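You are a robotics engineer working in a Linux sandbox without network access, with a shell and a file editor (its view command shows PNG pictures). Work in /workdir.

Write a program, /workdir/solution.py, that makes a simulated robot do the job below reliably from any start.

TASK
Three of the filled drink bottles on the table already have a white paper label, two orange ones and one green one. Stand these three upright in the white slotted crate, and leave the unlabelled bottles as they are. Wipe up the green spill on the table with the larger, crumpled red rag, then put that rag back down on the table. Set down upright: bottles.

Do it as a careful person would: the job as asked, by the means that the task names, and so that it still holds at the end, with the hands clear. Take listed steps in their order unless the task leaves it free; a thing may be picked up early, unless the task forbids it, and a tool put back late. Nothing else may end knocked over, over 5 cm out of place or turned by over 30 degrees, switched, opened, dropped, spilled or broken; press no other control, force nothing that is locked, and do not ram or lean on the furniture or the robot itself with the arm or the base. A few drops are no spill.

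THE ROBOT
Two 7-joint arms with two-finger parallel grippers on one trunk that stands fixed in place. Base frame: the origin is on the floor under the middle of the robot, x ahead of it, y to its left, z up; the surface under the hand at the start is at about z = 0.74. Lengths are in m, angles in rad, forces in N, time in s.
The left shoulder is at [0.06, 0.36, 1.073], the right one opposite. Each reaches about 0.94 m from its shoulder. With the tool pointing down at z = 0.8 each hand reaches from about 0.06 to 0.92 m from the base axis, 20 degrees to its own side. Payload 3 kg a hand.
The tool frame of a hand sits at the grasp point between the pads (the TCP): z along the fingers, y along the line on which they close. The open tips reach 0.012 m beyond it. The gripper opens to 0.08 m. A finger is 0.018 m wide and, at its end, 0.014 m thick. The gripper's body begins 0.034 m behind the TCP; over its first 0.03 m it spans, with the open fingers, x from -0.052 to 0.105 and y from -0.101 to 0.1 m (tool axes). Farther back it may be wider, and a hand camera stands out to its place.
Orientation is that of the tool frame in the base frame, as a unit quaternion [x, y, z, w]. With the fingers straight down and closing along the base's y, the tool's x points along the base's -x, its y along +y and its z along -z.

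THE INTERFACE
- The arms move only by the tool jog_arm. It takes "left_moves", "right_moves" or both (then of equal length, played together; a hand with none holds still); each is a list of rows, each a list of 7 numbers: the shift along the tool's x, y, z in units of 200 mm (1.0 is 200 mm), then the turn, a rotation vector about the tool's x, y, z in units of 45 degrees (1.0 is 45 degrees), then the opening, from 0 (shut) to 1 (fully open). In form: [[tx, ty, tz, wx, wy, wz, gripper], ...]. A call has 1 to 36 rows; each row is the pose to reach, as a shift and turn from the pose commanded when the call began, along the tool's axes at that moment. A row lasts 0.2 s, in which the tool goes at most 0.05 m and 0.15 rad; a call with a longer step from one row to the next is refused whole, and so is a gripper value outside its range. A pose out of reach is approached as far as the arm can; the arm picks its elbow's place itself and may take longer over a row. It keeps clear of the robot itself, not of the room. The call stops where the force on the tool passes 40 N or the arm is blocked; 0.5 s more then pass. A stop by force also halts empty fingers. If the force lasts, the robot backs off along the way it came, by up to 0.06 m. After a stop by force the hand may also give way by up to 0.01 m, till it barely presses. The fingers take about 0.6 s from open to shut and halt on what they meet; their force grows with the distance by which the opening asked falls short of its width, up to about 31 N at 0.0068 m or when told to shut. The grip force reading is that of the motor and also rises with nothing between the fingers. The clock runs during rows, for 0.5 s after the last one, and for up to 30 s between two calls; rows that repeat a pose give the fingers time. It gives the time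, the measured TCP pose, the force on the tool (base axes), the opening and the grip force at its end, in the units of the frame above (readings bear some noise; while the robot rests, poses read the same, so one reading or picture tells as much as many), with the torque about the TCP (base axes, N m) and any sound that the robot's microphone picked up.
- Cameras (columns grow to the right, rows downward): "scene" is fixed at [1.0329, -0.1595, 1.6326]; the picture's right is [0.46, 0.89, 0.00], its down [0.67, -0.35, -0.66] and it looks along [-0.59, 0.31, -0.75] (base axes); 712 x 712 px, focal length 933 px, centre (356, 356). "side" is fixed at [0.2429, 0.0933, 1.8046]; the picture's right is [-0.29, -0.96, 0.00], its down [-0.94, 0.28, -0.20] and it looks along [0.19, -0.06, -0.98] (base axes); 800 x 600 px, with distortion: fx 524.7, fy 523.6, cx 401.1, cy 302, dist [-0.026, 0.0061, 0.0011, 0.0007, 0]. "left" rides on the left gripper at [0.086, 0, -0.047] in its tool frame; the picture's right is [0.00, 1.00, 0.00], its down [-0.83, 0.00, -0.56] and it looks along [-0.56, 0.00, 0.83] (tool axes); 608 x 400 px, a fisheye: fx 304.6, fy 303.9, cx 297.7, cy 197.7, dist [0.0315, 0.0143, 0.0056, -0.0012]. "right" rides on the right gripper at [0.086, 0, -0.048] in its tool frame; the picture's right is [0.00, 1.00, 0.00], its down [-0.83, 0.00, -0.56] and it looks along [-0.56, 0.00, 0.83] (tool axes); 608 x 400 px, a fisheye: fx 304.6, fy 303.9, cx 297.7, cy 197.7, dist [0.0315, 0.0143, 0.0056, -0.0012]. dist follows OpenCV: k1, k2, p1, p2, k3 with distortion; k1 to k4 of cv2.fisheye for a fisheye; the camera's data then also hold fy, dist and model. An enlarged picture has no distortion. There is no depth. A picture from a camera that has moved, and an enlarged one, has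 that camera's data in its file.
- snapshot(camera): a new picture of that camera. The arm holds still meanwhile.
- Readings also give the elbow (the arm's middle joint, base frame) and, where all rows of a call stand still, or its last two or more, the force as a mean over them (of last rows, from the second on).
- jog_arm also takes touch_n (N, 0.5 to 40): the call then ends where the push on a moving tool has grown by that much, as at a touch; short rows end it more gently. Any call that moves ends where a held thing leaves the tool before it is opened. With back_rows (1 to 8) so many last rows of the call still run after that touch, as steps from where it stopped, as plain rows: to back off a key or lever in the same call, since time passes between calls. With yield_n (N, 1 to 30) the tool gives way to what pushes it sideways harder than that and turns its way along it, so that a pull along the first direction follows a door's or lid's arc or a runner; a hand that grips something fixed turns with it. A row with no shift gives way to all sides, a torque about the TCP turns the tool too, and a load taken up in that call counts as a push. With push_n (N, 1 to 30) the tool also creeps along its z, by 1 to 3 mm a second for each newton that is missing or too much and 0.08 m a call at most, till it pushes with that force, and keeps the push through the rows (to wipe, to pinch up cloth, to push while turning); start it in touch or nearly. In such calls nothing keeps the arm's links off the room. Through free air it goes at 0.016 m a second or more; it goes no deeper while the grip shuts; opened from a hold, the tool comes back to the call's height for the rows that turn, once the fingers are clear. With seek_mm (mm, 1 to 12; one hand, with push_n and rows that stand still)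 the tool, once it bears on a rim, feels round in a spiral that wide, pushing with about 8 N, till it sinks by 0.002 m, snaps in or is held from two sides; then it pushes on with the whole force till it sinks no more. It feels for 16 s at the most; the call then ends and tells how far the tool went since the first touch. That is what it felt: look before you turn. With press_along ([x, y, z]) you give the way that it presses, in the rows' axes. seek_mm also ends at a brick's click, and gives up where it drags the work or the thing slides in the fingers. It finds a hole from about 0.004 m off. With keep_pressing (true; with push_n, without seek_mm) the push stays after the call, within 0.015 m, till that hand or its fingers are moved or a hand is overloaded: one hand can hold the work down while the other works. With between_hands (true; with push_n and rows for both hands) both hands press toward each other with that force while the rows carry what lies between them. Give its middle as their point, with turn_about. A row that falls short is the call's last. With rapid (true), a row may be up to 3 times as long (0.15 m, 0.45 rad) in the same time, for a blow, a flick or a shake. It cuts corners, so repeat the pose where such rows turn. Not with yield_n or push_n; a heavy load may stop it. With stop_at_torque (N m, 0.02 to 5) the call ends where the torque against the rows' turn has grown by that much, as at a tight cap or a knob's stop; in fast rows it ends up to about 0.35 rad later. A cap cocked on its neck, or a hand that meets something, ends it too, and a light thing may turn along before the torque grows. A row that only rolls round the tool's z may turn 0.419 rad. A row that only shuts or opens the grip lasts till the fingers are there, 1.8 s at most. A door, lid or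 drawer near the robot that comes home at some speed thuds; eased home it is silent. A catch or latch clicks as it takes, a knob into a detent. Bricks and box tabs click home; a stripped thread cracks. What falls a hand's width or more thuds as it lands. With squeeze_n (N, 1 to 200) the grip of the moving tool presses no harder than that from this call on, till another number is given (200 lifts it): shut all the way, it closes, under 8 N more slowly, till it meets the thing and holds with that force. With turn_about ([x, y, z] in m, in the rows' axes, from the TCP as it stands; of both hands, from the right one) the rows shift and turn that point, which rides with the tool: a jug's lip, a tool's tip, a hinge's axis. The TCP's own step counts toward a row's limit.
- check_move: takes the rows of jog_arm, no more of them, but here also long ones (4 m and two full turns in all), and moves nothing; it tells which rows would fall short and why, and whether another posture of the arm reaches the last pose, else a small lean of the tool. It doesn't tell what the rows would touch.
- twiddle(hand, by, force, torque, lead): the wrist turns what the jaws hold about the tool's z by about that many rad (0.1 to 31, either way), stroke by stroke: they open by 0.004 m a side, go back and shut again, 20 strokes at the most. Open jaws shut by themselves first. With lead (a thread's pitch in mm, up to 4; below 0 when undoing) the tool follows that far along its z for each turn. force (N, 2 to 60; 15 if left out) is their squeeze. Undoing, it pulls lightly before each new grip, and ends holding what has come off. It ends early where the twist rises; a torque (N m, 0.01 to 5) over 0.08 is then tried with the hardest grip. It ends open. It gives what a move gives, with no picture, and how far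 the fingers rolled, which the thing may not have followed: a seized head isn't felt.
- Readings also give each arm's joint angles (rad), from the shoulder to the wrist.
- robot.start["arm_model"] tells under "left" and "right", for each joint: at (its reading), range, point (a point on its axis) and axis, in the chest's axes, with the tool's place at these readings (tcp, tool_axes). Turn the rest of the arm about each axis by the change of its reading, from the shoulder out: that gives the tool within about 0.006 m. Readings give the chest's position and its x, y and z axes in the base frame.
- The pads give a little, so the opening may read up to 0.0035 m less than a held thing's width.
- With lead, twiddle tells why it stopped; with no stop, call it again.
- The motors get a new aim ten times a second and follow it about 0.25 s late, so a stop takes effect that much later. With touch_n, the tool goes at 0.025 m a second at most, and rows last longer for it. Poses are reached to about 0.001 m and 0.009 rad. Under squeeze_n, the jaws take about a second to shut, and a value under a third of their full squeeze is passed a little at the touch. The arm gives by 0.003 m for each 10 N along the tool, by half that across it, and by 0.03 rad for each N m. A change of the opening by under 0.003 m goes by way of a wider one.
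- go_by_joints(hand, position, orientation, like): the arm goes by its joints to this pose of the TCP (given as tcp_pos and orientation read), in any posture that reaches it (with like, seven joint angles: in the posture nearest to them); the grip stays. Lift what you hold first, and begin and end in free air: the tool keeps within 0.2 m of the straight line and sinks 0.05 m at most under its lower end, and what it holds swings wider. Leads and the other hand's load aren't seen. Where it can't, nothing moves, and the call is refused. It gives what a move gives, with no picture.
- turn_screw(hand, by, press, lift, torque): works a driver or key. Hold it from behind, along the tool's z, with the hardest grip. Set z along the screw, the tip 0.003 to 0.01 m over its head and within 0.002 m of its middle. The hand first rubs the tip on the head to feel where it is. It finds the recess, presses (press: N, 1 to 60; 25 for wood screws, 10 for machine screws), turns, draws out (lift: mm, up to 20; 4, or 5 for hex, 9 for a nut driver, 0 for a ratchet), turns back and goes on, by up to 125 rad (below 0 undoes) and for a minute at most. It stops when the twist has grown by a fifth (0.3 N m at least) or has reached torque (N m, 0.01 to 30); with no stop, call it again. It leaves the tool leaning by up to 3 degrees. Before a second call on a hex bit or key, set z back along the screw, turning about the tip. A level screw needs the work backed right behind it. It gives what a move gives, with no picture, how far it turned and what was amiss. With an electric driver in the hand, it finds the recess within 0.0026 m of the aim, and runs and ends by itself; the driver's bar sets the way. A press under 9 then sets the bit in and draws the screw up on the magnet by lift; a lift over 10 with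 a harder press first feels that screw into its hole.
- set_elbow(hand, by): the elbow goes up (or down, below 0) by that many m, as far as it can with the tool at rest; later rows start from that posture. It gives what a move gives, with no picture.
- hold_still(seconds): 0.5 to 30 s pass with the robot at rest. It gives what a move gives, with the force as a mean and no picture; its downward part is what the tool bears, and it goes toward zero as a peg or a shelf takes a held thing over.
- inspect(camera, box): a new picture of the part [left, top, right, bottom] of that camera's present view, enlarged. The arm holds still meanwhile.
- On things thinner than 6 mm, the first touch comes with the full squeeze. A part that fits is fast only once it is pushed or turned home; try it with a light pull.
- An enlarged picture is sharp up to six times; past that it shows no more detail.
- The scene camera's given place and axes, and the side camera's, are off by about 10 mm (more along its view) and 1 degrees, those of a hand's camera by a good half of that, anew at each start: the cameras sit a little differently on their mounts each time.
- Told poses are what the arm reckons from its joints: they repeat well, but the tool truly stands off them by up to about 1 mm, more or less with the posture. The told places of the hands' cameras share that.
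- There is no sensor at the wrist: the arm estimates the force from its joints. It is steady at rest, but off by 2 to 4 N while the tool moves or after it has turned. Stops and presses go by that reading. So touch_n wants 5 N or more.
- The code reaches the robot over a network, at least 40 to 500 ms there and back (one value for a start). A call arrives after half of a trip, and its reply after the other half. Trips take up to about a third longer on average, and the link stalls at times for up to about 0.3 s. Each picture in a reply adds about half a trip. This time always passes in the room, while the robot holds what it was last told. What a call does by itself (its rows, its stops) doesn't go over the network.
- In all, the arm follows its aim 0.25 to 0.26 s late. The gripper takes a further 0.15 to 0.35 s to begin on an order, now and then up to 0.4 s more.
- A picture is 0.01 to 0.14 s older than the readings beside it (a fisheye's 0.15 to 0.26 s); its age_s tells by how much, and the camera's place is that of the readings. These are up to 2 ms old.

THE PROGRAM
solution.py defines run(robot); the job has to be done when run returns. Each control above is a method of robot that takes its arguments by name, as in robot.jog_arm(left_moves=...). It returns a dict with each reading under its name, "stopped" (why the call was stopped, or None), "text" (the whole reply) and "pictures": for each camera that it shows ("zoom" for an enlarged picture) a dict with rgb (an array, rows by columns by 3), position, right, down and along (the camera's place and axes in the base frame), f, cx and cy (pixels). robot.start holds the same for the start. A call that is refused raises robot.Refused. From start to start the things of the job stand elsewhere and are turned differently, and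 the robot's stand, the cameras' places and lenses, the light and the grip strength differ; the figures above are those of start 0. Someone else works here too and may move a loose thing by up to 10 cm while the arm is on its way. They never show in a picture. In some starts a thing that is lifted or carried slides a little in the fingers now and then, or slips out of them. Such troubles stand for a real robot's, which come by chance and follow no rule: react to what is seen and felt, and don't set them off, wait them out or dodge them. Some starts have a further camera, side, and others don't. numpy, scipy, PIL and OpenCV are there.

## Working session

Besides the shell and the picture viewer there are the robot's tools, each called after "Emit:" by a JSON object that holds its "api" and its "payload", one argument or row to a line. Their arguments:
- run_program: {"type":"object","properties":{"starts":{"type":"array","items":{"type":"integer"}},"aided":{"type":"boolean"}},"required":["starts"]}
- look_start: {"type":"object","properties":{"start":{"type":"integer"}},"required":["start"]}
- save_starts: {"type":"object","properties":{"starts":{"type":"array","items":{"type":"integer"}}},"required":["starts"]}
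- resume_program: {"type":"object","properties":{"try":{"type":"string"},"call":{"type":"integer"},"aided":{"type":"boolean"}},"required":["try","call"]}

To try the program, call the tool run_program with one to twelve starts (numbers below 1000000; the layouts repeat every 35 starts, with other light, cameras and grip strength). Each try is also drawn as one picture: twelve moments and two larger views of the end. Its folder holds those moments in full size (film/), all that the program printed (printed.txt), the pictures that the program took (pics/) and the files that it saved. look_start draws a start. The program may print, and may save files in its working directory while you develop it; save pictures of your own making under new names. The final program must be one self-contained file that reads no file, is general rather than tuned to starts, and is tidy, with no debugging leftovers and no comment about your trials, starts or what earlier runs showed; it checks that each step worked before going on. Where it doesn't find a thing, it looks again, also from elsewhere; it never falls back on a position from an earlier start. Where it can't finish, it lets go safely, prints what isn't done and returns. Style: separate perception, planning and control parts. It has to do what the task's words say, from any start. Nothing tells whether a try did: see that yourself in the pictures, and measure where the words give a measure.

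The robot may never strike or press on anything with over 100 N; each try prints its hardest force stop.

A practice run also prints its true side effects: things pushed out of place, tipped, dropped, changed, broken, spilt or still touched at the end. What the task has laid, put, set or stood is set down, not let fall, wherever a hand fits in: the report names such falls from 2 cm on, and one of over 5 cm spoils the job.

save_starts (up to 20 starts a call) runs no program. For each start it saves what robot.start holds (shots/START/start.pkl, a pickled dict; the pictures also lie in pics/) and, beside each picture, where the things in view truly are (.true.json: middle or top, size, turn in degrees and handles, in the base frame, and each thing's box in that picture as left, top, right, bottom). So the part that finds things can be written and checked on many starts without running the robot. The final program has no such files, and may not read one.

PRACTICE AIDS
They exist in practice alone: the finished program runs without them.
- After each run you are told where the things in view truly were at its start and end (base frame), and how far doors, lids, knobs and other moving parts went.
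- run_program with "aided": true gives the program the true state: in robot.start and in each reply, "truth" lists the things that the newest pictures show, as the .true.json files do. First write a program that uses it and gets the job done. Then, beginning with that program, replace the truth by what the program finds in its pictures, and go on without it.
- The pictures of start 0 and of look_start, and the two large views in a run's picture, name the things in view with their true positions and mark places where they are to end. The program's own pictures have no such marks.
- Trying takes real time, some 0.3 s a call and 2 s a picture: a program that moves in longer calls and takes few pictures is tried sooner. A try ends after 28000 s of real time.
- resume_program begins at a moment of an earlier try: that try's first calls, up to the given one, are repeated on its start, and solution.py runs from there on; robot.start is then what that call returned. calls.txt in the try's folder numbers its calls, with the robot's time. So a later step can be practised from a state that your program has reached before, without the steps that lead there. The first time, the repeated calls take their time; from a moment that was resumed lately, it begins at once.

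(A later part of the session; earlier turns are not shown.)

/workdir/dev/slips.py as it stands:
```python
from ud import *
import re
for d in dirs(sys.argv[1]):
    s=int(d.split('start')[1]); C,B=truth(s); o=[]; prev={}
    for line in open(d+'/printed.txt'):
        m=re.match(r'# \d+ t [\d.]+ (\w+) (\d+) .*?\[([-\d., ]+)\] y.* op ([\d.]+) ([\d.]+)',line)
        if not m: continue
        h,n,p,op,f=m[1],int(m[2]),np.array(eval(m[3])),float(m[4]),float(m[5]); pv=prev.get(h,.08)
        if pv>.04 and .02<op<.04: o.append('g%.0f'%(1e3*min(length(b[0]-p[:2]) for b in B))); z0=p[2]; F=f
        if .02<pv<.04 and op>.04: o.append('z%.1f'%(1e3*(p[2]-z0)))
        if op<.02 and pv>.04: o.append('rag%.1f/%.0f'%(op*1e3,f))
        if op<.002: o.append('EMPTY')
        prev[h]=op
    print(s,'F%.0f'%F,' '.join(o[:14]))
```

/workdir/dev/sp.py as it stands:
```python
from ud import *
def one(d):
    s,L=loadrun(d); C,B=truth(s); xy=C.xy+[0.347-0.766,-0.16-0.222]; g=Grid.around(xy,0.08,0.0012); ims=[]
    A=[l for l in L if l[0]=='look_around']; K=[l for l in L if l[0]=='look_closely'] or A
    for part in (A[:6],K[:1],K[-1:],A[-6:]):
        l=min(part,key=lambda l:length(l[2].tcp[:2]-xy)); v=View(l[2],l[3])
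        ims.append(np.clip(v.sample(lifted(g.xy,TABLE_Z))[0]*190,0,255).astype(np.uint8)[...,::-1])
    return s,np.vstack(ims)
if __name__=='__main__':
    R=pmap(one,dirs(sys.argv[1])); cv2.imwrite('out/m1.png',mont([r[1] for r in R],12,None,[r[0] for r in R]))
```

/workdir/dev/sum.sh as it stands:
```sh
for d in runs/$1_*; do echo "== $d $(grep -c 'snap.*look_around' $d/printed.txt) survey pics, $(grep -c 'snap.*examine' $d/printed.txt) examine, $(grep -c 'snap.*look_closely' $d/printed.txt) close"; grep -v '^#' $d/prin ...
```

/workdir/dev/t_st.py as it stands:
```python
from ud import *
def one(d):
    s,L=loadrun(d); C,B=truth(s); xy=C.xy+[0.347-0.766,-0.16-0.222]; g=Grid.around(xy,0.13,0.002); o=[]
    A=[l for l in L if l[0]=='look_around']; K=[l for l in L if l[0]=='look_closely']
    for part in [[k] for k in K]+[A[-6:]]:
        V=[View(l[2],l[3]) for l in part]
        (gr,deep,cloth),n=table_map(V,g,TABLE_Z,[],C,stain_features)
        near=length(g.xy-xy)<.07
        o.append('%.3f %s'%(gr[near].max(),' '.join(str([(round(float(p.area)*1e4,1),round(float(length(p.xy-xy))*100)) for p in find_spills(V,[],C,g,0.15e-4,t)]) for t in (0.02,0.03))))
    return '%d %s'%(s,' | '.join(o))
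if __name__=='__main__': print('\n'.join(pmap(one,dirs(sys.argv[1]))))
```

Emit:
{"api": "run_program", "payload": {
  "starts": [1004,7025,35027,70028,350031,700032,999984,14008,210009,490010,3520,840023]
}}

```text
start 1004: the program ran to its end; ended at 198 s after 103 calls; force stops 0; side effects: none; picture: runs/011_start1004/film.png
truly, at the start (base frame, m): labelled bottle middle [0.443, 0.116, 0.817], turned -139.0 degrees; white crate top [0.816, 0.221, 0.745], turned -90.0 degrees; labelled bottle middle [0.31, 0.159, 0.817], turned -89.0 degrees; labelled bottle middle [0.745, -0.024, 0.817], turned 170.0 degrees; large rag middle [0.578, -0.01, 0.751], its own corners [[0.538, 0.087, 0.74], [0.595, -0.105, 0.74], [0.647, -0.085, 0.74], [0.592, 0.089, 0.74]], 43% lying open; white work table top [0.687, -0.084, 0.74], turned -90.0 degrees; bottle cap middle [0.443, 0.116, 0.888], turned -139.0 degrees; paper label middle [0.626, -0.175, 0.75], its own corners [[0.605, -0.192, 0.756], [0.61, -0.153, 0.756], [0.648, -0.157, 0.746], [0.643, -0.197, 0.745]], 100% lying open; paper label middle [0.64, -0.152, 0.751], its own corners [[0.616, -0.141, 0.761], [0.652, -0.126, 0.752], [0.666, -0.163, 0.746], [0.628, -0.177, 0.749]], 100% lying open; paper label middle [0.642, -0.142, 0.751], its own corners [[0.657, -0.165, 0.745], [0.665, -0.126, 0.748], [0.628, -0.12, 0.762], [0.618, -0.157, 0.753]], 100% lying open; glue cap middle [0.561, -0.271, 0.753], turned -57.0 degrees; bottle cap middle [0.745, -0.024, 0.888], turned 170.0 degrees; paper label middle [0.637, -0.206, 0.748], its own corners [[0.616, -0.188, 0.753], [0.62, -0.228, 0.753], [0.659, -0.224, 0.746], [0.654, -0.184, 0.743]], 100% lying open; paper label middle [0.645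, -0.219, 0.748], its own corners [[0.621, -0.204, 0.751], [0.631, -0.243, 0.753], [0.669, -0.233, 0.746], [0.659, -0.194, 0.745]], 100% lying open; paper label middle [0.654, -0.193, 0.745], its own corners [[0.666, -0.219, 0.744], [0.629, -0.205, 0.75], [0.643, -0.168, 0.746], [0.68, -0.182, 0.743]], 100% lying open; paper label middle [0.665, -0.163, 0.745], its own corners [[0.675, -0.189, 0.744], [0.691, -0.152, 0.744], [0.654, -0.137, 0.749], [0.639, -0.174, 0.748]], 100% lying open
truly, at the end (base frame, m): labelled bottle middle [0.672, 0.183, 0.822], turned -138.0 degrees; white crate top [0.816, 0.221, 0.745], turned -90.0 degrees; labelled bottle middle [0.673, 0.298, 0.822], turned -85.0 degrees; labelled bottle middle [0.766, 0.143, 0.822], turned 167.0 degrees; large rag middle [0.497, 0.002, 0.752], its own corners [[0.452, -0.002, 0.748], [0.455, -0.084, 0.74], [0.511, -0.049, 0.742], [0.525, 0.054, 0.74]], 33% lying open; white work table top [0.687, -0.084, 0.74], turned -90.0 degrees; bottle cap middle [0.672, 0.183, 0.893], turned -138.0 degrees; bottle cap middle [0.766, 0.143, 0.893], turned 167.0 degrees; bottle cap middle [0.673, 0.298, 0.893], turned -85.0 degrees; bottle cap middle [0.837, -0.266, 0.888], turned 98.0 degrees; bottle cap middle [0.86, -0.219, 0.888], turned 159.0 degrees; bottle cap middle [0.877, -0.169, 0.888], turned -17.0 degrees; bottle cap middle [0.873, -0.118, 0.888], turned -51.0 degrees; bottle cap middle [0.849, -0.316, 0.888], turned -54.0 degrees; bottle cap middle [0.879, -0.055, 0.888], turned 80.0 degrees; bottle cap middle [0.916, -0.235, 0.888], turned -129.0 degrees

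start 7025: the program ran to its end; ended at 217 s after 115 calls; force stops 0; side effects: none; picture: runs/011_start7025/film.png
truly, at the start (base frame, m): labelled bottle middle [0.249, 0.029, 0.817], turned -91.0 degrees; white crate top [0.766, 0.221, 0.745], turned -90.0 degrees; labelled bottle middle [0.417, 0.33, 0.817], turned -23.0 degrees; labelled bottle middle [0.671, 0.005, 0.817], turned 107.0 degrees; large rag middle [0.528, -0.01, 0.751], its own corners [[0.488, 0.087, 0.74], [0.545, -0.105, 0.74], [0.597, -0.085, 0.74], [0.542, 0.089, 0.74]], 43% lying open; white work table top [0.637, -0.084, 0.74], turned -90.0 degrees; bottle cap middle [0.417, 0.33, 0.888], turned -23.0 degrees; slotted crate middle [0.766, 0.221, 0.812], turned -90.0 degrees; bottle cap middle [0.671, 0.005, 0.888], turned 107.0 degrees; paper label middle [0.576, -0.175, 0.75], its own corners [[0.555, -0.192, 0.756], [0.56, -0.153, 0.756], [0.598, -0.157, 0.746], [0.593, -0.197, 0.745]], 100% lying open; paper label middle [0.59, -0.152, 0.751], its own corners [[0.566, -0.141, 0.761], [0.602, -0.126, 0.752], [0.616, -0.163, 0.746], [0.578, -0.177, 0.749]], 100% lying open; paper label middle [0.592, -0.142, 0.751], its own corners [[0.607, -0.165, 0.745], [0.615, -0.126, 0.748], [0.578, -0.12, 0.762], [0.568, -0.157, 0.753]], 100% lying open; paper label middle [0.587, -0.206, 0.748], its own corners [[0.566, -0.188, 0.753], [0.57, -0.228, 0.753], [0.609, -0.224, 0.746], [0.604, -0.184, 0.743]], 100% lying open; paper label middle [0.615, -0.163, 0.745], its own corners [[0.625, -0.189, 0.744], [0.641, -0.152, 0.744], [0.604, -0.137, 0.749], [0.589, -0.174, 0.748]], 100% lying open; paper label middle [0.595, -0.219, 0.748], its own corners [[0.571, -0.204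, 0.751], [0.581, -0.243, 0.753], [0.619, -0.233, 0.746], [0.609, -0.194, 0.745]], 100% lying open; paper label middle [0.604, -0.193, 0.745], its own corners [[0.616, -0.219, 0.744], [0.579, -0.205, 0.75], [0.593, -0.168, 0.746], [0.63, -0.182, 0.743]], 100% lying open
truly, at the end (base frame, m): labelled bottle middle [0.717, 0.259, 0.822], turned -85.0 degrees; white crate top [0.766, 0.221, 0.745], turned -90.0 degrees; labelled bottle middle [0.625, 0.297, 0.822], turned -25.0 degrees; labelled bottle middle [0.67, 0.145, 0.822], turned 103.0 degrees; large rag middle [0.449, -0.022, 0.754], its own corners [[0.433, 0.0, 0.74], [0.418, -0.111, 0.74], [0.513, -0.088, 0.744], [0.481, 0.001, 0.74]], 37% lying open; white work table top [0.637, -0.084, 0.74], turned -90.0 degrees; bottle cap middle [0.67, 0.145, 0.893], turned 103.0 degrees; bottle cap middle [0.717, 0.259, 0.893], turned -85.0 degrees; bottle cap middle [0.81, -0.219, 0.888], turned 159.0 degrees; bottle cap middle [0.787, -0.266, 0.888], turned 98.0 degrees; bottle cap middle [0.827, -0.169, 0.888], turned -17.0 degrees; bottle cap middle [0.625, 0.297, 0.893], turned -25.0 degrees; bottle cap middle [0.823, -0.118, 0.888], turned -51.0 degrees; bottle cap middle [0.799, -0.316, 0.888], turned -54.0 degrees; bottle cap middle [0.866, -0.235, 0.888], turned -129.0 degrees; bottle cap middle [0.878, -0.174, 0.888], turned -129.0 degrees

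start 35027: the program ran to its end; ended at 222 s after 111 calls; force stops 0; side effects: none; picture: runs/011_start35027/film.png
truly, at the start (base frame, m): labelled bottle middle [0.39, 0.126, 0.817], turned -137.0 degrees; white crate top [0.866, 0.121, 0.745], turned -90.0 degrees; labelled bottle middle [0.508, 0.001, 0.817], turned 60.0 degrees; labelled bottle middle [0.78, -0.12, 0.817], turned 152.0 degrees; large rag middle [0.628, -0.11, 0.751], its own corners [[0.588, -0.013, 0.74], [0.645, -0.205, 0.74], [0.697, -0.185, 0.74], [0.642, -0.011, 0.74]], 43% lying open; white work table top [0.737, -0.184, 0.74], turned -90.0 degrees; bottle cap middle [0.39, 0.126, 0.888], turned -137.0 degrees; bottle cap middle [0.508, 0.001, 0.888], turned 60.0 degrees; glue cap middle [0.611, -0.371, 0.753], turned -57.0 degrees; paper label middle [0.676, -0.275, 0.75], its own corners [[0.655, -0.292, 0.756], [0.66, -0.253, 0.756], [0.698, -0.257, 0.746], [0.693, -0.297, 0.745]], 100% lying open; paper label middle [0.69, -0.252, 0.751], its own corners [[0.666, -0.241, 0.761], [0.702, -0.226, 0.752], [0.715, -0.263, 0.746], [0.678, -0.277, 0.749]], 100% lying open; paper label middle [0.687, -0.306, 0.748], its own corners [[0.666, -0.288, 0.753], [0.67, -0.328, 0.753], [0.709, -0.324, 0.746], [0.704, -0.284, 0.743]], 100% lying open; paper label middle [0.692, -0.242, 0.751], its own corners [[0.707, -0.265, 0.745], [0.715, -0.226, 0.748], [0.678, -0.22, 0.762], [0.668, -0.257, 0.753]], 100% lying open; paper label middle [0.695, -0.319, 0.748], its own corners [[0.671, -0.304, 0.751], [0.681, -0.343, 0.753], [0.719, -0.333, 0.746], [0.709, -0.294, 0.745]], 100% lying open; paper label middle [0.703, -0.332, 0.749], its own corners [[0.715, -0.307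, 0.746], [0.678, -0.319, 0.752], [0.692, -0.356, 0.757], [0.728, -0.345, 0.746]], 100% lying open; paper label middle [0.704, -0.293, 0.745], its own corners [[0.716, -0.319, 0.744], [0.679, -0.305, 0.75], [0.693, -0.268, 0.746], [0.73, -0.282, 0.743]], 100% lying open
truly, at the end (base frame, m): labelled bottle middle [0.816, 0.199, 0.822], turned -144.0 degrees; white crate top [0.866, 0.121, 0.745], turned -90.0 degrees; labelled bottle middle [0.724, 0.162, 0.822], turned 67.0 degrees; labelled bottle middle [0.721, 0.045, 0.822], turned 166.0 degrees; large rag middle [0.577, -0.135, 0.755], its own corners [[0.537, -0.124, 0.74], [0.553, -0.216, 0.74], [0.677, -0.186, 0.74], [0.575, -0.123, 0.74]], 33% lying open; white work table top [0.737, -0.184, 0.74], turned -90.0 degrees; bottle cap middle [0.724, 0.162, 0.893], turned 67.0 degrees; bottle cap middle [0.816, 0.199, 0.893], turned -144.0 degrees; bottle cap middle [0.721, 0.045, 0.893], turned 166.0 degrees; bottle cap middle [0.923, -0.218, 0.888], turned -51.0 degrees; bottle cap middle [0.929, -0.155, 0.888], turned 80.0 degrees; bottle cap middle [0.919, -0.101, 0.888], turned 25.0 degrees; bottle cap middle [0.927, -0.269, 0.888], turned -17.0 degrees; bottle cap middle [0.91, -0.319, 0.888], turned 159.0 degrees; bottle cap middle [0.887, -0.366, 0.888], turned 98.0 degrees; bottle cap middle [0.977, -0.223, 0.888], turned 35.0 degrees

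start 70028: the program ran to its end; ended at 196 s after 105 calls; force stops 0; side effects: none; picture: runs/011_start70028/film.png
truly, at the start (base frame, m): labelled bottle middle [0.341, -0.003, 0.817], turned -105.0 degrees; white crate top [0.766, 0.172, 0.745], turned -90.0 degrees; labelled bottle middle [0.439, 0.155, 0.817], turned 76.0 degrees; labelled bottle middle [0.659, -0.066, 0.817], turned 67.0 degrees; large rag middle [0.528, -0.06, 0.751], its own corners [[0.488, 0.037, 0.74], [0.545, -0.155, 0.74], [0.597, -0.135, 0.74], [0.542, 0.039, 0.74]], 43% lying open; white work table top [0.638, -0.133, 0.74], turned -90.0 degrees; glue cap middle [0.511, -0.321, 0.753], turned -56.0 degrees; paper label middle [0.603, -0.282, 0.749], its own corners [[0.615, -0.257, 0.746], [0.578, -0.269, 0.752], [0.592, -0.306, 0.757], [0.628, -0.294, 0.746]], 100% lying open; paper label middle [0.606, -0.287, 0.748], its own corners [[0.633, -0.293, 0.744], [0.612, -0.26, 0.743], [0.579, -0.281, 0.751], [0.601, -0.315, 0.753]], 100% lying open; paper label middle [0.595, -0.268, 0.748], its own corners [[0.571, -0.254, 0.751], [0.581, -0.292, 0.753], [0.619, -0.283, 0.746], [0.609, -0.244, 0.745]], 100% lying open; bottle cap middle [0.787, -0.316, 0.888], turned 98.0 degrees; paper label middle [0.587, -0.256, 0.748], its own corners [[0.566, -0.238, 0.753], [0.57, -0.278, 0.753], [0.609, -0.273, 0.746], [0.604, -0.234, 0.743]], 100% lying open; small rag middle [0.555, -0.393, 0.742], its own corners [[0.452, -0.397, 0.74], [0.474, -0.393, 0.743], [0.639, -0.437, 0.744], [0.62, -0.464, 0.74]], 69% lying open; paper label middle [0.646, -0.307, 0.749], its own corners [[0.674, -0.304, 0.749], [0.643, -0.279, 0.743], [0.618, -0.31, 0.749], [0.649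, -0.334, 0.755]], 100% lying open; paper label middle [0.656, -0.32, 0.75], its own corners [[0.63, -0.308, 0.747], [0.643, -0.344, 0.757], [0.681, -0.332, 0.755], [0.668, -0.295, 0.744]], 100% lying open; paper label middle [0.62, -0.271, 0.745], its own corners [[0.625, -0.299, 0.747], [0.648, -0.266, 0.743], [0.615, -0.243, 0.744], [0.593, -0.276, 0.749]], 100% lying open
truly, at the end (base frame, m): labelled bottle middle [0.72, 0.212, 0.822], turned -110.0 degrees; white crate top [0.766, 0.171, 0.745], turned -90.0 degrees; labelled bottle middle [0.626, 0.209, 0.822], turned 74.0 degrees; labelled bottle middle [0.626, 0.096, 0.822], turned 65.0 degrees; large rag middle [0.463, -0.07, 0.752], its own corners [[0.431, -0.005, 0.74], [0.486, -0.131, 0.74], [0.485, -0.123, 0.74], [0.482, -0.062, 0.74]], 34% lying open; white work table top [0.638, -0.133, 0.74], turned -90.0 degrees; bottle cap middle [0.72, 0.212, 0.893], turned -110.0 degrees; bottle cap middle [0.626, 0.209, 0.893], turned 74.0 degrees; bottle cap middle [0.626, 0.096, 0.893], turned 65.0 degrees; bottle cap middle [0.823, -0.168, 0.888], turned -51.0 degrees; bottle cap middle [0.827, -0.219, 0.888], turned -17.0 degrees; bottle cap middle [0.81, -0.269, 0.888], turned 159.0 degrees; bottle cap middle [0.829, -0.105, 0.888], turned 80.0 degrees; bottle cap middle [0.787, -0.316, 0.888], turned 98.0 degrees; bottle cap middle [0.819, -0.05, 0.888], turned 25.0 degrees; bottle cap middle [0.877, -0.172, 0.888], turned 35.0 degrees
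truly, parts that move: twist knob turns from -360 (shut) to 720 (open) degrees: 0 at the start, 0 to 0 on the way, 0 at the end

start 350031: the program ran to its end; ended at 204 s after 109 calls; force stops 0; side effects: none; picture: runs/011_start350031/film.png
truly, at the start (base frame, m): labelled bottle middle [0.524, 0.124, 0.817], turned -84.0 degrees; white crate top [0.816, 0.172, 0.745], turned -90.0 degrees; labelled bottle middle [0.392, 0.234, 0.817], turned 166.0 degrees; labelled bottle middle [0.79, -0.051, 0.817], turned 19.0 degrees; large rag middle [0.578, -0.06, 0.751], its own corners [[0.538, 0.037, 0.74], [0.595, -0.155, 0.74], [0.647, -0.135, 0.74], [0.592, 0.039, 0.74]], 43% lying open; white work table top [0.688, -0.133, 0.74], turned -90.0 degrees; bottle cap middle [0.524, 0.124, 0.888], turned -84.0 degrees; bottle cap middle [0.392, 0.234, 0.888], turned 166.0 degrees; glue cap middle [0.561, -0.321, 0.753], turned -56.0 degrees; paper label middle [0.626, -0.225, 0.75], its own corners [[0.605, -0.242, 0.756], [0.61, -0.202, 0.756], [0.648, -0.207, 0.746], [0.643, -0.247, 0.745]], 100% lying open; paper label middle [0.637, -0.256, 0.748], its own corners [[0.616, -0.238, 0.753], [0.62, -0.278, 0.753], [0.659, -0.273, 0.746], [0.654, -0.234, 0.743]], 100% lying open; paper label middle [0.64, -0.201, 0.751], its own corners [[0.616, -0.191, 0.761], [0.652, -0.176, 0.752], [0.666, -0.212, 0.746], [0.628, -0.227, 0.749]], 100% lying open; paper label middle [0.645, -0.268, 0.748], its own corners [[0.621, -0.254, 0.751], [0.631, -0.292, 0.753], [0.669, -0.283, 0.746], [0.659, -0.244, 0.745]], 100% lying open; paper label middle [0.642, -0.191, 0.751], its own corners [[0.657, -0.215, 0.745], [0.665, -0.176, 0.748], [0.628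, -0.169, 0.762], [0.618, -0.207, 0.753]], 100% lying open; paper label middle [0.653, -0.282, 0.749], its own corners [[0.665, -0.257, 0.746], [0.628, -0.269, 0.752], [0.642, -0.306, 0.757], [0.678, -0.294, 0.746]], 100% lying open; paper label middle [0.654, -0.243, 0.745], its own corners [[0.666, -0.269, 0.744], [0.629, -0.255, 0.75], [0.643, -0.217, 0.746], [0.68, -0.232, 0.743]], 100% lying open
truly, at the end (base frame, m): labelled bottle middle [0.673, 0.214, 0.822], turned -86.0 degrees; white crate top [0.816, 0.171, 0.745], turned -90.0 degrees; labelled bottle middle [0.769, 0.136, 0.822], turned 169.0 degrees; labelled bottle middle [0.677, 0.1, 0.822], turned 18.0 degrees; large rag middle [0.501, -0.061, 0.751], its own corners [[0.452, -0.044, 0.743], [0.499, -0.127, 0.745], [0.54, -0.11, 0.74], [0.522, -0.011, 0.742]], 38% lying open; white work table top [0.688, -0.133, 0.74], turned -90.0 degrees; bottle cap middle [0.673, 0.214, 0.893], turned -86.0 degrees; bottle cap middle [0.769, 0.136, 0.893], turned 169.0 degrees; bottle cap middle [0.677, 0.1, 0.893], turned 18.0 degrees; bottle cap middle [0.873, -0.168, 0.888], turned -51.0 degrees; bottle cap middle [0.877, -0.219, 0.888], turned -17.0 degrees; bottle cap middle [0.86, -0.269, 0.888], turned 159.0 degrees; bottle cap middle [0.837, -0.316, 0.888], turned 98.0 degrees; bottle cap middle [0.879, -0.105, 0.888], turned 80.0 degrees; bottle cap middle [0.869, -0.05, 0.888], turned 25.0 degrees; bottle cap middle [0.927, -0.172, 0.888], turned 35.0 degrees

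start 700032: the program ran to its end; ended at 192 s after 102 calls; force stops 0; side effects: none; picture: runs/011_start700032/film.png
truly, at the start (base frame, m): labelled bottle middle [0.39, -0.087, 0.817], turned -32.0 degrees; white crate top [0.766, 0.171, 0.745], turned -90.0 degrees; labelled bottle middle [0.326, 0.191, 0.817], turned 37.0 degrees; labelled bottle middle [0.666, -0.077, 0.817], turned -99.0 degrees; large rag middle [0.528, -0.06, 0.751], its own corners [[0.488, 0.037, 0.74], [0.545, -0.155, 0.74], [0.597, -0.135, 0.74], [0.542, 0.039, 0.74]], 43% lying open; white work table top [0.637, -0.134, 0.74], turned -90.0 degrees; bottle cap middle [0.666, -0.077, 0.888], turned -99.0 degrees; paper label middle [0.576, -0.225, 0.75], its own corners [[0.555, -0.242, 0.756], [0.56, -0.203, 0.756], [0.598, -0.207, 0.746], [0.593, -0.247, 0.745]], 100% lying open; paper label middle [0.59, -0.202, 0.751], its own corners [[0.566, -0.191, 0.761], [0.602, -0.176, 0.752], [0.616, -0.213, 0.746], [0.578, -0.227, 0.749]], 100% lying open; paper label middle [0.587, -0.256, 0.748], its own corners [[0.566, -0.238, 0.753], [0.57, -0.278, 0.753], [0.609, -0.274, 0.746], [0.604, -0.234, 0.743]], 100% lying open; paper label middle [0.595, -0.269, 0.748], its own corners [[0.571, -0.254, 0.751], [0.581, -0.293, 0.753], [0.619, -0.283, 0.746], [0.609, -0.244, 0.745]], 100% lying open; paper label middle [0.592, -0.192, 0.751], its own corners [[0.607, -0.215, 0.745], [0.615, -0.176, 0.748], [0.578, -0.17, 0.762], [0.568, -0.207, 0.753]], 100% lying open; paper label middle [0.603, -0.282, 0.749], its own corners [[0.615, -0.257, 0.746], [0.578, -0.269, 0.752], [0.592, -0.306, 0.757], [0.628, -0.295, 0.746]], 100% lying open; paper label middle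 [0.604, -0.243, 0.745], its own corners [[0.616, -0.269, 0.744], [0.579, -0.255, 0.75], [0.593, -0.218, 0.746], [0.63, -0.232, 0.743]], 100% lying open; paper label middle [0.606, -0.287, 0.748], its own corners [[0.633, -0.294, 0.744], [0.612, -0.26, 0.743], [0.579, -0.281, 0.751], [0.601, -0.315, 0.753]], 100% lying open; paper label middle [0.617, -0.219, 0.746], its own corners [[0.595, -0.237, 0.746], [0.635, -0.241, 0.744], [0.639, -0.201, 0.745], [0.599, -0.198, 0.749]], 100% lying open
truly, at the end (base frame, m): labelled bottle middle [0.625, 0.21, 0.822], turned -39.0 degrees; white crate top [0.766, 0.171, 0.745], turned -90.0 degrees; labelled bottle middle [0.72, 0.133, 0.822], turned 80.0 degrees; labelled bottle middle [0.624, 0.096, 0.822], turned -100.0 degrees; large rag middle [0.423, -0.067, 0.75], its own corners [[0.359, -0.006, 0.74], [0.445, -0.154, 0.747], [0.492, -0.085, 0.74], [0.448, -0.024, 0.74]], 38% lying open; white work table top [0.637, -0.134, 0.74], turned -90.0 degrees; bottle cap middle [0.72, 0.133, 0.893], turned 80.0 degrees; bottle cap middle [0.625, 0.21, 0.893], turned -39.0 degrees; bottle cap middle [0.624, 0.096, 0.893], turned -100.0 degrees; bottle cap middle [0.823, -0.168, 0.888], turned -51.0 degrees; bottle cap middle [0.827, -0.219, 0.888], turned -17.0 degrees; bottle cap middle [0.81, -0.269, 0.888], turned 159.0 degrees; bottle cap middle [0.829, -0.105, 0.888], turned 80.0 degrees; bottle cap middle [0.787, -0.316, 0.888], turned 98.0 degrees; bottle cap middle [0.819, -0.051, 0.888], turned 25.0 degrees; bottle cap middle [0.877, -0.173, 0.888], turned 35.0 degrees
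truly, parts that move: twist knob turns from -360 (shut) to 720 (open) degrees: 0 at the start, 0 to 0 on the way, 0 at the end

start 999984: the program ran to its end; ended at 209 s after 105 calls; force stops 0; side effects: none; picture: runs/011_start999984/film.png
truly, at the start (base frame, m): labelled bottle middle [0.27, 0.053, 0.817], turned -142.0 degrees; white crate top [0.766, 0.221, 0.745], turned -90.0 degrees; labelled bottle middle [0.358, 0.225, 0.817], turned 113.0 degrees; labelled bottle middle [0.7, 0.0, 0.817], turned 109.0 degrees; large rag middle [0.528, -0.01, 0.751], its own corners [[0.488, 0.087, 0.74], [0.545, -0.105, 0.74], [0.597, -0.085, 0.74], [0.542, 0.089, 0.74]], 43% lying open; white work table top [0.637, -0.084, 0.74], turned -90.0 degrees; bottle cap middle [0.787, -0.266, 0.888], turned 98.0 degrees; bottle cap middle [0.81, -0.219, 0.888], turned 159.0 degrees; glue tip middle [0.654, -0.205, 0.756], slid to 0.0 (shut -0.005, open 0.01); glue stick middle [0.657, -0.197, 0.756], turned -18.0 degrees; bottle cap middle [0.799, -0.316, 0.888], turned -54.0 degrees; paper label middle [0.603, -0.232, 0.749], its own corners [[0.615, -0.207, 0.746], [0.578, -0.219, 0.752], [0.592, -0.256, 0.757], [0.628, -0.245, 0.746]], 100% lying open; paper label middle [0.595, -0.219, 0.748], its own corners [[0.571, -0.204, 0.751], [0.581, -0.243, 0.753], [0.619, -0.233, 0.746], [0.609, -0.194, 0.745]], 100% lying open; paper label middle [0.625, -0.212, 0.746], its own corners [[0.602, -0.196, 0.748], [0.609, -0.235, 0.749], [0.648, -0.228, 0.744], [0.641, -0.189, 0.744]], 100% lying open; paper label middle [0.587, -0.206, 0.748], its own corners [[0.566, -0.188, 0.753], [0.57, -0.228, 0.753], [0.609, -0.224, 0.746], [0.604, -0.184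, 0.743]], 100% lying open; paper label middle [0.606, -0.237, 0.748], its own corners [[0.633, -0.244, 0.744], [0.612, -0.21, 0.743], [0.579, -0.231, 0.751], [0.601, -0.265, 0.753]], 100% lying open
truly, at the end (base frame, m): labelled bottle middle [0.622, 0.144, 0.822], turned -137.0 degrees; white crate top [0.766, 0.221, 0.745], turned -90.0 degrees; labelled bottle middle [0.624, 0.26, 0.822], turned 112.0 degrees; labelled bottle middle [0.717, 0.143, 0.822], turned 105.0 degrees; large rag middle [0.454, 0.0, 0.752], its own corners [[0.408, 0.015, 0.74], [0.381, -0.096, 0.742], [0.474, -0.05, 0.74], [0.429, 0.003, 0.742]], 36% lying open; white work table top [0.637, -0.084, 0.74], turned -90.0 degrees; bottle cap middle [0.717, 0.143, 0.893], turned 105.0 degrees; bottle cap middle [0.622, 0.144, 0.893], turned -137.0 degrees; bottle cap middle [0.624, 0.26, 0.893], turned 112.0 degrees; bottle cap middle [0.81, -0.219, 0.888], turned 159.0 degrees; bottle cap middle [0.787, -0.266, 0.888], turned 98.0 degrees; bottle cap middle [0.827, -0.169, 0.888], turned -17.0 degrees; bottle cap middle [0.823, -0.118, 0.888], turned -51.0 degrees; bottle cap middle [0.799, -0.316, 0.888], turned -54.0 degrees; bottle cap middle [0.866, -0.235, 0.888], turned -129.0 degrees; bottle cap middle [0.878, -0.174, 0.888], turned -129.0 degrees
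truly, parts that move: glue tip slides from -5 (shut) to 10 (open) mm: 0 at the start, 0 to 0 on the way, 0 at the end

start 14008: the program ran to its end; ended at 191 s after 106 calls; force stops 0; side effects: none; picture: runs/011_start14008/film.png
truly, at the start (base frame, m): labelled bottle middle [0.36, -0.031, 0.817], turned -168.0 degrees; white crate top [0.766, 0.171, 0.745], turned -90.0 degrees; labelled bottle middle [0.382, 0.255, 0.817], turned 160.0 degrees; labelled bottle middle [0.698, -0.067, 0.817], turned 4.0 degrees; large rag middle [0.528, -0.06, 0.751], its own corners [[0.488, 0.037, 0.74], [0.545, -0.155, 0.74], [0.597, -0.135, 0.74], [0.542, 0.039, 0.74]], 43% lying open; white work table top [0.637, -0.134, 0.74], turned -90.0 degrees; bottle cap middle [0.698, -0.067, 0.888], turned 4.0 degrees; bottle cap middle [0.787, -0.316, 0.888], turned 98.0 degrees; bottle cap middle [0.81, -0.269, 0.888], turned 159.0 degrees; bottle cap middle [0.827, -0.219, 0.888], turned -17.0 degrees; bottle cap middle [0.823, -0.168, 0.888], turned -51.0 degrees; bottle cap middle [0.382, 0.255, 0.888], turned 160.0 degrees; slotted crate middle [0.766, 0.171, 0.812], turned -90.0 degrees; bottle cap middle [0.829, -0.105, 0.888], turned 80.0 degrees; glue stick middle [0.657, -0.247, 0.756], turned -18.0 degrees; twist knob middle [0.672, -0.205, 0.756], turned to 0.0 degrees (shut -360.0, open 720.0)
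truly, at the end (base frame, m): labelled bottle middle [0.761, 0.251, 0.822], turned -170.0 degrees; white crate top [0.766, 0.171, 0.745], turned -90.0 degrees; labelled bottle middle [0.622, 0.213, 0.822], turned 164.0 degrees; labelled bottle middle [0.622, 0.098, 0.822], turned 3.0 degrees; large rag middle [0.437, -0.051, 0.752], its own corners [[0.405, -0.004, 0.74], [0.446, -0.14, 0.74], [0.482, -0.064, 0.74], [0.474, -0.022, 0.743]], 35% lying open; white work table top [0.637, -0.134, 0.74], turned -90.0 degrees; bottle cap middle [0.622, 0.213, 0.893], turned 164.0 degrees; bottle cap middle [0.761, 0.251, 0.893], turned -170.0 degrees; bottle cap middle [0.622, 0.098, 0.893], turned 3.0 degrees; bottle cap middle [0.823, -0.168, 0.888], turned -51.0 degrees; bottle cap middle [0.827, -0.219, 0.888], turned -17.0 degrees; bottle cap middle [0.81, -0.269, 0.888], turned 159.0 degrees; bottle cap middle [0.829, -0.105, 0.888], turned 80.0 degrees; bottle cap middle [0.787, -0.316, 0.888], turned 98.0 degrees; bottle cap middle [0.819, -0.051, 0.888], turned 25.0 degrees; bottle cap middle [0.877, -0.173, 0.888], turned 35.0 degrees
truly, parts that move: twist knob turns from -360 (shut) to 720 (open) degrees: 0 at the start, 0 to 0 on the way, 0 at the end

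start 210009: the program ran to its end; ended at 233 s after 116 calls; force stops 0; side effects: none; picture: runs/011_start210009/film.png
truly, at the start (base frame, m): labelled bottle middle [0.363, -0.091, 0.817], turned -52.0 degrees; white crate top [0.866, 0.171, 0.745], turned -90.0 degrees; labelled bottle middle [0.35, 0.23, 0.817], turned -81.0 degrees; labelled bottle middle [0.776, -0.063, 0.817], turned 107.0 degrees; large rag middle [0.628, -0.06, 0.751], its own corners [[0.588, 0.037, 0.74], [0.645, -0.155, 0.74], [0.697, -0.135, 0.74], [0.642, 0.039, 0.74]], 43% lying open; white work table top [0.737, -0.134, 0.74], turned -90.0 degrees; bottle cap middle [0.35, 0.23, 0.888], turned -81.0 degrees; bottle cap middle [0.363, -0.091, 0.888], turned -52.0 degrees; glue cap middle [0.611, -0.321, 0.753], turned -57.0 degrees; paper label middle [0.676, -0.225, 0.75], its own corners [[0.655, -0.242, 0.756], [0.66, -0.203, 0.756], [0.698, -0.207, 0.746], [0.693, -0.247, 0.745]], 100% lying open; bottle cap middle [0.776, -0.063, 0.888], turned 107.0 degrees; paper label middle [0.69, -0.202, 0.751], its own corners [[0.666, -0.191, 0.761], [0.702, -0.176, 0.752], [0.716, -0.213, 0.746], [0.678, -0.227, 0.749]], 100% lying open; paper label middle [0.692, -0.192, 0.751], its own corners [[0.707, -0.215, 0.745], [0.715, -0.176, 0.748], [0.678, -0.17, 0.762], [0.668, -0.207, 0.753]], 100% lying open; paper label middle [0.687, -0.256, 0.748], its own corners [[0.666, -0.238, 0.753], [0.67, -0.278, 0.753], [0.709, -0.274, 0.746], [0.704, -0.234, 0.743]], 100% lying open; paper label middle [0.695, -0.269, 0.748], its own corners [[0.671, -0.254, 0.751], [0.681, -0.293, 0.753], [0.719, -0.283, 0.746], [0.709, -0.244, 0.745]], 100% lying open; paper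 label middle [0.704, -0.243, 0.745], its own corners [[0.716, -0.269, 0.744], [0.679, -0.255, 0.75], [0.693, -0.218, 0.746], [0.73, -0.232, 0.743]], 100% lying open
truly, at the end (base frame, m): labelled bottle middle [0.724, 0.212, 0.822], turned -53.0 degrees; white crate top [0.866, 0.171, 0.745], turned -90.0 degrees; labelled bottle middle [0.816, 0.135, 0.822], turned 107.0 degrees; labelled bottle middle [0.721, 0.098, 0.822], turned 150.0 degrees; large rag middle [0.55, -0.074, 0.754], its own corners [[0.515, -0.062, 0.74], [0.531, -0.183, 0.74], [0.597, -0.118, 0.741], [0.569, -0.062, 0.742]], 30% lying open; white work table top [0.737, -0.134, 0.74], turned -90.0 degrees; bottle cap middle [0.724, 0.212, 0.893], turned -53.0 degrees; bottle cap middle [0.721, 0.098, 0.893], turned 150.0 degrees; bottle cap middle [0.816, 0.135, 0.893], turned 107.0 degrees; bottle cap middle [0.923, -0.168, 0.888], turned -51.0 degrees; bottle cap middle [0.91, -0.269, 0.888], turned 159.0 degrees; bottle cap middle [0.927, -0.219, 0.888], turned -17.0 degrees; bottle cap middle [0.887, -0.316, 0.888], turned 98.0 degrees; bottle cap middle [0.929, -0.105, 0.888], turned 80.0 degrees; bottle cap middle [0.919, -0.051, 0.888], turned 25.0 degrees; bottle cap middle [0.899, -0.366, 0.888], turned -54.0 degrees

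start 490010: the program ran to its end; ended at 249 s after 107 calls; force stops 0; side effects: none; picture: runs/011_start490010/film.png
truly, at the start (base frame, m): labelled bottle middle [0.576, 0.234, 0.817], turned 89.0 degrees; white crate top [0.866, 0.172, 0.745], turned -90.0 degrees; labelled bottle middle [0.499, 0.207, 0.817], turned 73.0 degrees; labelled bottle middle [0.789, -0.058, 0.817], turned -34.0 degrees; large rag middle [0.628, -0.06, 0.751], its own corners [[0.588, 0.037, 0.74], [0.645, -0.155, 0.74], [0.697, -0.135, 0.74], [0.642, 0.039, 0.74]], 43% lying open; white work table top [0.738, -0.133, 0.74], turned -90.0 degrees; bottle cap middle [0.499, 0.207, 0.888], turned 74.0 degrees; bottle cap middle [0.576, 0.234, 0.888], turned 89.0 degrees; bottle cap middle [0.789, -0.058, 0.888], turned -34.0 degrees; paper label middle [0.676, -0.225, 0.75], its own corners [[0.655, -0.242, 0.756], [0.66, -0.202, 0.756], [0.698, -0.207, 0.746], [0.693, -0.247, 0.745]], 100% lying open; paper label middle [0.69, -0.201, 0.751], its own corners [[0.666, -0.191, 0.761], [0.702, -0.176, 0.752], [0.716, -0.212, 0.746], [0.678, -0.227, 0.749]], 100% lying open; paper label middle [0.692, -0.191, 0.751], its own corners [[0.707, -0.215, 0.745], [0.715, -0.176, 0.748], [0.678, -0.169, 0.762], [0.668, -0.207, 0.753]], 100% lying open; paper label middle [0.687, -0.256, 0.748], its own corners [[0.666, -0.238, 0.753], [0.67, -0.278, 0.753], [0.709, -0.273, 0.746], [0.704, -0.234, 0.743]], 100% lying open; paper label middle [0.715, -0.213, 0.745], its own corners [[0.725, -0.239, 0.744], [0.741, -0.202, 0.744], [0.704, -0.187, 0.749], [0.689, -0.224, 0.748]], 100% lying open; paper label middle [0.695, -0.268, 0.748], its own corners [[0.671,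 -0.254, 0.751], [0.681, -0.292, 0.753], [0.719, -0.283, 0.746], [0.709, -0.244, 0.745]], 100% lying open; paper label middle [0.704, -0.243, 0.745], its own corners [[0.716, -0.269, 0.744], [0.679, -0.255, 0.75], [0.693, -0.217, 0.746], [0.73, -0.232, 0.743]], 100% lying open
truly, at the end (base frame, m): labelled bottle middle [0.732, 0.208, 0.822], turned 90.0 degrees; white crate top [0.866, 0.172, 0.745], turned -90.0 degrees; labelled bottle middle [0.828, 0.129, 0.822], turned -104.0 degrees; labelled bottle middle [0.735, 0.093, 0.822], turned -23.0 degrees; large rag middle [0.578, -0.069, 0.753], its own corners [[0.548, -0.072, 0.74], [0.546, -0.178, 0.74], [0.614, -0.115, 0.74], [0.6, -0.047, 0.741]], 41% lying open; white work table top [0.738, -0.133, 0.74], turned -90.0 degrees; bottle cap middle [0.732, 0.208, 0.893], turned 90.0 degrees; bottle cap middle [0.735, 0.093, 0.893], turned -23.0 degrees; bottle cap middle [0.828, 0.129, 0.893], turned -104.0 degrees; bottle cap middle [0.923, -0.168, 0.888], turned -51.0 degrees; bottle cap middle [0.91, -0.269, 0.888], turned 159.0 degrees; bottle cap middle [0.927, -0.219, 0.888], turned -17.0 degrees; bottle cap middle [0.887, -0.316, 0.888], turned 98.0 degrees; bottle cap middle [0.929, -0.105, 0.888], turned 80.0 degrees; bottle cap middle [0.919, -0.05, 0.888], turned 25.0 degrees; bottle cap middle [0.899, -0.366, 0.888], turned -54.0 degrees

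start 3520: the program ran to its end; ended at 227 s after 127 calls; force stops 0; side effects: none; picture: runs/011_start3520/film.png
truly, at the start (base frame, m): labelled bottle middle [0.329, -0.057, 0.817], turned -53.0 degrees; white crate top [0.816, 0.221, 0.745], turned -90.0 degrees; labelled bottle middle [0.433, 0.041, 0.817], turned 0.0 degrees; labelled bottle middle [0.77, -0.002, 0.817], turned 46.0 degrees; large rag middle [0.578, -0.01, 0.751], its own corners [[0.538, 0.087, 0.74], [0.595, -0.105, 0.74], [0.647, -0.085, 0.74], [0.592, 0.089, 0.74]], 43% lying open; white work table top [0.687, -0.084, 0.74], turned -90.0 degrees; glue cap middle [0.561, -0.271, 0.753], turned -57.0 degrees; paper label middle [0.645, -0.219, 0.748], its own corners [[0.621, -0.204, 0.751], [0.631, -0.243, 0.753], [0.669, -0.233, 0.746], [0.659, -0.194, 0.745]], 100% lying open; paper label middle [0.637, -0.206, 0.748], its own corners [[0.616, -0.188, 0.753], [0.62, -0.228, 0.753], [0.659, -0.224, 0.746], [0.654, -0.184, 0.743]], 100% lying open; paper label middle [0.653, -0.232, 0.749], its own corners [[0.665, -0.207, 0.746], [0.628, -0.219, 0.752], [0.642, -0.256, 0.757], [0.678, -0.245, 0.746]], 100% lying open; paper label middle [0.626, -0.175, 0.75], its own corners [[0.605, -0.192, 0.756], [0.61, -0.153, 0.756], [0.648, -0.157, 0.746], [0.643, -0.197, 0.745]], 100% lying open; paper label middle [0.656, -0.237, 0.748], its own corners [[0.683, -0.244, 0.744], [0.662, -0.21, 0.743], [0.629, -0.231, 0.751], [0.651, -0.265, 0.753]], 100% lying open; paper label middle [0.654, -0.193, 0.745], its own corners [[0.666, -0.219, 0.744], [0.629, -0.205, 0.75], [0.643, -0.168, 0.746], [0.68, -0.182, 0.743]], 100% lying open; paper label middle [0.67, -0.221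, 0.745], its own corners [[0.675, -0.249, 0.747], [0.698, -0.216, 0.743], [0.665, -0.193, 0.744], [0.643, -0.226, 0.749]], 100% lying open; paper label middle [0.64, -0.152, 0.751], its own corners [[0.616, -0.141, 0.761], [0.652, -0.126, 0.752], [0.666, -0.163, 0.746], [0.628, -0.177, 0.749]], 100% lying open; paper label middle [0.675, -0.212, 0.746], its own corners [[0.652, -0.196, 0.748], [0.659, -0.235, 0.749], [0.698, -0.228, 0.744], [0.691, -0.189, 0.744]], 100% lying open
truly, at the end (base frame, m): labelled bottle middle [0.769, 0.253, 0.822], turned -49.0 degrees; white crate top [0.816, 0.221, 0.745], turned -90.0 degrees; labelled bottle middle [0.723, 0.138, 0.822], turned -7.0 degrees; labelled bottle middle [0.674, 0.227, 0.822], turned -119.0 degrees; large rag middle [0.501, -0.015, 0.756], its own corners [[0.492, -0.003, 0.74], [0.47, -0.095, 0.741], [0.549, -0.064, 0.742], [0.499, 0.008, 0.74]], 33% lying open; white work table top [0.687, -0.084, 0.74], turned -90.0 degrees; bottle cap middle [0.723, 0.138, 0.893], turned -7.0 degrees; bottle cap middle [0.674, 0.227, 0.893], turned -119.0 degrees; bottle cap middle [0.769, 0.253, 0.893], turned -49.0 degrees; bottle cap middle [0.837, -0.266, 0.888], turned 98.0 degrees; bottle cap middle [0.86, -0.219, 0.888], turned 159.0 degrees; bottle cap middle [0.877, -0.169, 0.888], turned -17.0 degrees; bottle cap middle [0.873, -0.118, 0.888], turned -51.0 degrees; bottle cap middle [0.849, -0.316, 0.888], turned -54.0 degrees; bottle cap middle [0.879, -0.055, 0.888], turned 80.0 degrees; bottle cap middle [0.916, -0.235, 0.888], turned -129.0 degrees

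start 840023: the program ran to its end; ended at 196 s after 103 calls; force stops 0; side effects: none; picture: runs/011_start840023/film.png
truly, at the start (base frame, m): labelled bottle middle [0.406, 0.287, 0.817], turned -41.0 degrees; white crate top [0.816, 0.222, 0.745], turned -90.0 degrees; labelled bottle middle [0.492, 0.127, 0.817], turned 96.0 degrees; labelled bottle middle [0.702, -0.022, 0.817], turned -104.0 degrees; large rag middle [0.578, -0.01, 0.751], its own corners [[0.538, 0.087, 0.74], [0.595, -0.105, 0.74], [0.647, -0.085, 0.74], [0.592, 0.089, 0.74]], 43% lying open; white work table top [0.688, -0.083, 0.74], turned -90.0 degrees; bottle cap middle [0.406, 0.287, 0.888], turned -41.0 degrees; bottle cap middle [0.492, 0.127, 0.888], turned 96.0 degrees; bottle cap middle [0.702, -0.022, 0.888], turned -103.0 degrees; bottle cap middle [0.837, -0.266, 0.888], turned 98.0 degrees; paper label middle [0.626, -0.175, 0.75], its own corners [[0.605, -0.192, 0.756], [0.61, -0.152, 0.756], [0.648, -0.157, 0.746], [0.643, -0.197, 0.745]], 100% lying open; paper label middle [0.64, -0.151, 0.751], its own corners [[0.616, -0.141, 0.761], [0.652, -0.126, 0.752], [0.666, -0.162, 0.746], [0.628, -0.177, 0.749]], 100% lying open; paper label middle [0.642, -0.141, 0.751], its own corners [[0.657, -0.165, 0.745], [0.665, -0.126, 0.748], [0.628, -0.119, 0.762], [0.618, -0.157, 0.753]], 100% lying open; paper label middle [0.637, -0.206, 0.748], its own corners [[0.616, -0.188, 0.753], [0.62, -0.228, 0.753], [0.659, -0.223, 0.746], [0.654, -0.184, 0.743]], 100% lying open; paper label middle [0.645, -0.218, 0.748], its own corners [[0.621, -0.204, 0.751], [0.631, -0.242, 0.753], [0.669, -0.233, 0.746], [0.659, -0.194, 0.745]], 100% lying open; bottle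 cap middle [0.86, -0.219, 0.888], turned 159.0 degrees
truly, at the end (base frame, m): labelled bottle middle [0.766, 0.186, 0.822], turned -43.0 degrees; white crate top [0.816, 0.221, 0.745], turned -90.0 degrees; labelled bottle middle [0.672, 0.263, 0.822], turned 100.0 degrees; labelled bottle middle [0.67, 0.148, 0.822], turned -107.0 degrees; large rag middle [0.49, 0.002, 0.752], its own corners [[0.455, 0.006, 0.74], [0.407, -0.076, 0.74], [0.543, -0.081, 0.74], [0.54, 0.045, 0.741]], 43% lying open; white work table top [0.688, -0.083, 0.74], turned -90.0 degrees; bottle cap middle [0.67, 0.148, 0.893], turned -107.0 degrees; bottle cap middle [0.766, 0.186, 0.893], turned -43.0 degrees; bottle cap middle [0.672, 0.263, 0.893], turned 100.0 degrees; bottle cap middle [0.837, -0.266, 0.888], turned 98.0 degrees; bottle cap middle [0.86, -0.219, 0.888], turned 159.0 degrees; bottle cap middle [0.877, -0.169, 0.888], turned -17.0 degrees; bottle cap middle [0.873, -0.118, 0.888], turned -51.0 degrees; bottle cap middle [0.849, -0.316, 0.888], turned -54.0 degrees; bottle cap middle [0.879, -0.055, 0.888], turned 80.0 degrees; bottle cap middle [0.916, -0.235, 0.888], turned -129.0 degrees
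truly, parts that move: twist knob turns from -360 (shut) to 720 (open) degrees: 0 at the start, 0 to 0 on the way, 0 at the end
```

```bash
cd /workdir; sh dev/sum.sh 011; python3 dev/t_st.py 011; python3 dev/slips.py 011 | tail -14 | cut -c1-200; python3 dev/sp.py 011
```

```text
== runs/011_start1004 18 survey pics, 1 examine, 1 close
      1 The job is done.
== runs/011_start14008 18 survey pics, 1 examine, 1 close
      1 The job is done.
== runs/011_start210009 18 survey pics, 2 examine, 1 close
      1 The job is done.
== runs/011_start350031 18 survey pics, 2 examine, 1 close
      1 The job is done.
== runs/011_start35027 18 survey pics, 2 examine, 1 close
      1 The job is done.
== runs/011_start3520 26 survey pics, 1 examine, 1 close
      1 The job is done.
== runs/011_start490010 18 survey pics, 0 examine, 1 close
      1 The job is done.
== runs/011_start700032 18 survey pics, 0 examine, 1 close
      1 The job is done.
== runs/011_start70028 18 survey pics, 1 examine, 1 close
      1 The job is done.
== runs/011_start7025 18 survey pics, 4 examine, 1 close
      1 The job is done.
== runs/011_start840023 18 survey pics, 1 examine, 1 close
      1 The job is done.
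== runs/011_start999984 18 survey pics, 1 examine, 1 close
      1 The job is done.
1004 0.001 [] [] | 0.000 [] []
14008 0.000 [] [] | 0.000 [] []
210009 0.005 [] [] | 0.002 [] []
350031 0.003 [] [] | 0.002 [] []
35027 0.006 [] [] | 0.002 [] []
3520 0.004 [] [] | 0.000 [] []
490010 0.005 [] [] | 0.001 [] []
700032 0.000 [] [] | 0.000 [] []
70028 0.000 [] [] | 0.001 [] []
7025 0.004 [] [] | 0.000 [] []
840023 0.001 [] [] | 0.001 [] []
999984 0.006 [] [] | 0.000 [] []
1004 F36 g1 z5.0 g1 z5.3 g2 z5.4 rag3.4/9
14008 F40 g2 z5.3 g1 z5.8 g1 z5.8 rag3.8/13
210009 F26 g1 z5.2 g1 z5.1 g1 z5.2 rag3.5/5
350031 F32 g3 z4.9 g3 z4.2 g1 z5.4 rag3.4/9
35027 F30 g0 z5.3 g1 z5.2 g1 z5.2 rag3.9/9
3520 F44 g1 z5.1 g1 z5.2 g2 z5.2 rag3.8/15
490010 F44 g1 z5.2 g1 z5.6 g1 z5.3 rag3.5/12
700032 F32 g1 z5.5 g1 z5.2 g1 z5.0 rag3.6/13
70028 F28 g1 z4.0 g1 z4.9 g0 z5.4 rag3.5/6
7025 F42 g0 z5.4 g1 z4.9 g0 z5.1 rag3.7/11
840023 F27 g1 z5.0 g2 z5.1 g1 z5.3 rag3.6/10
999984 F34 g1 z5.5 g1 z5.2 g1 z5.2 rag3.0/33
```

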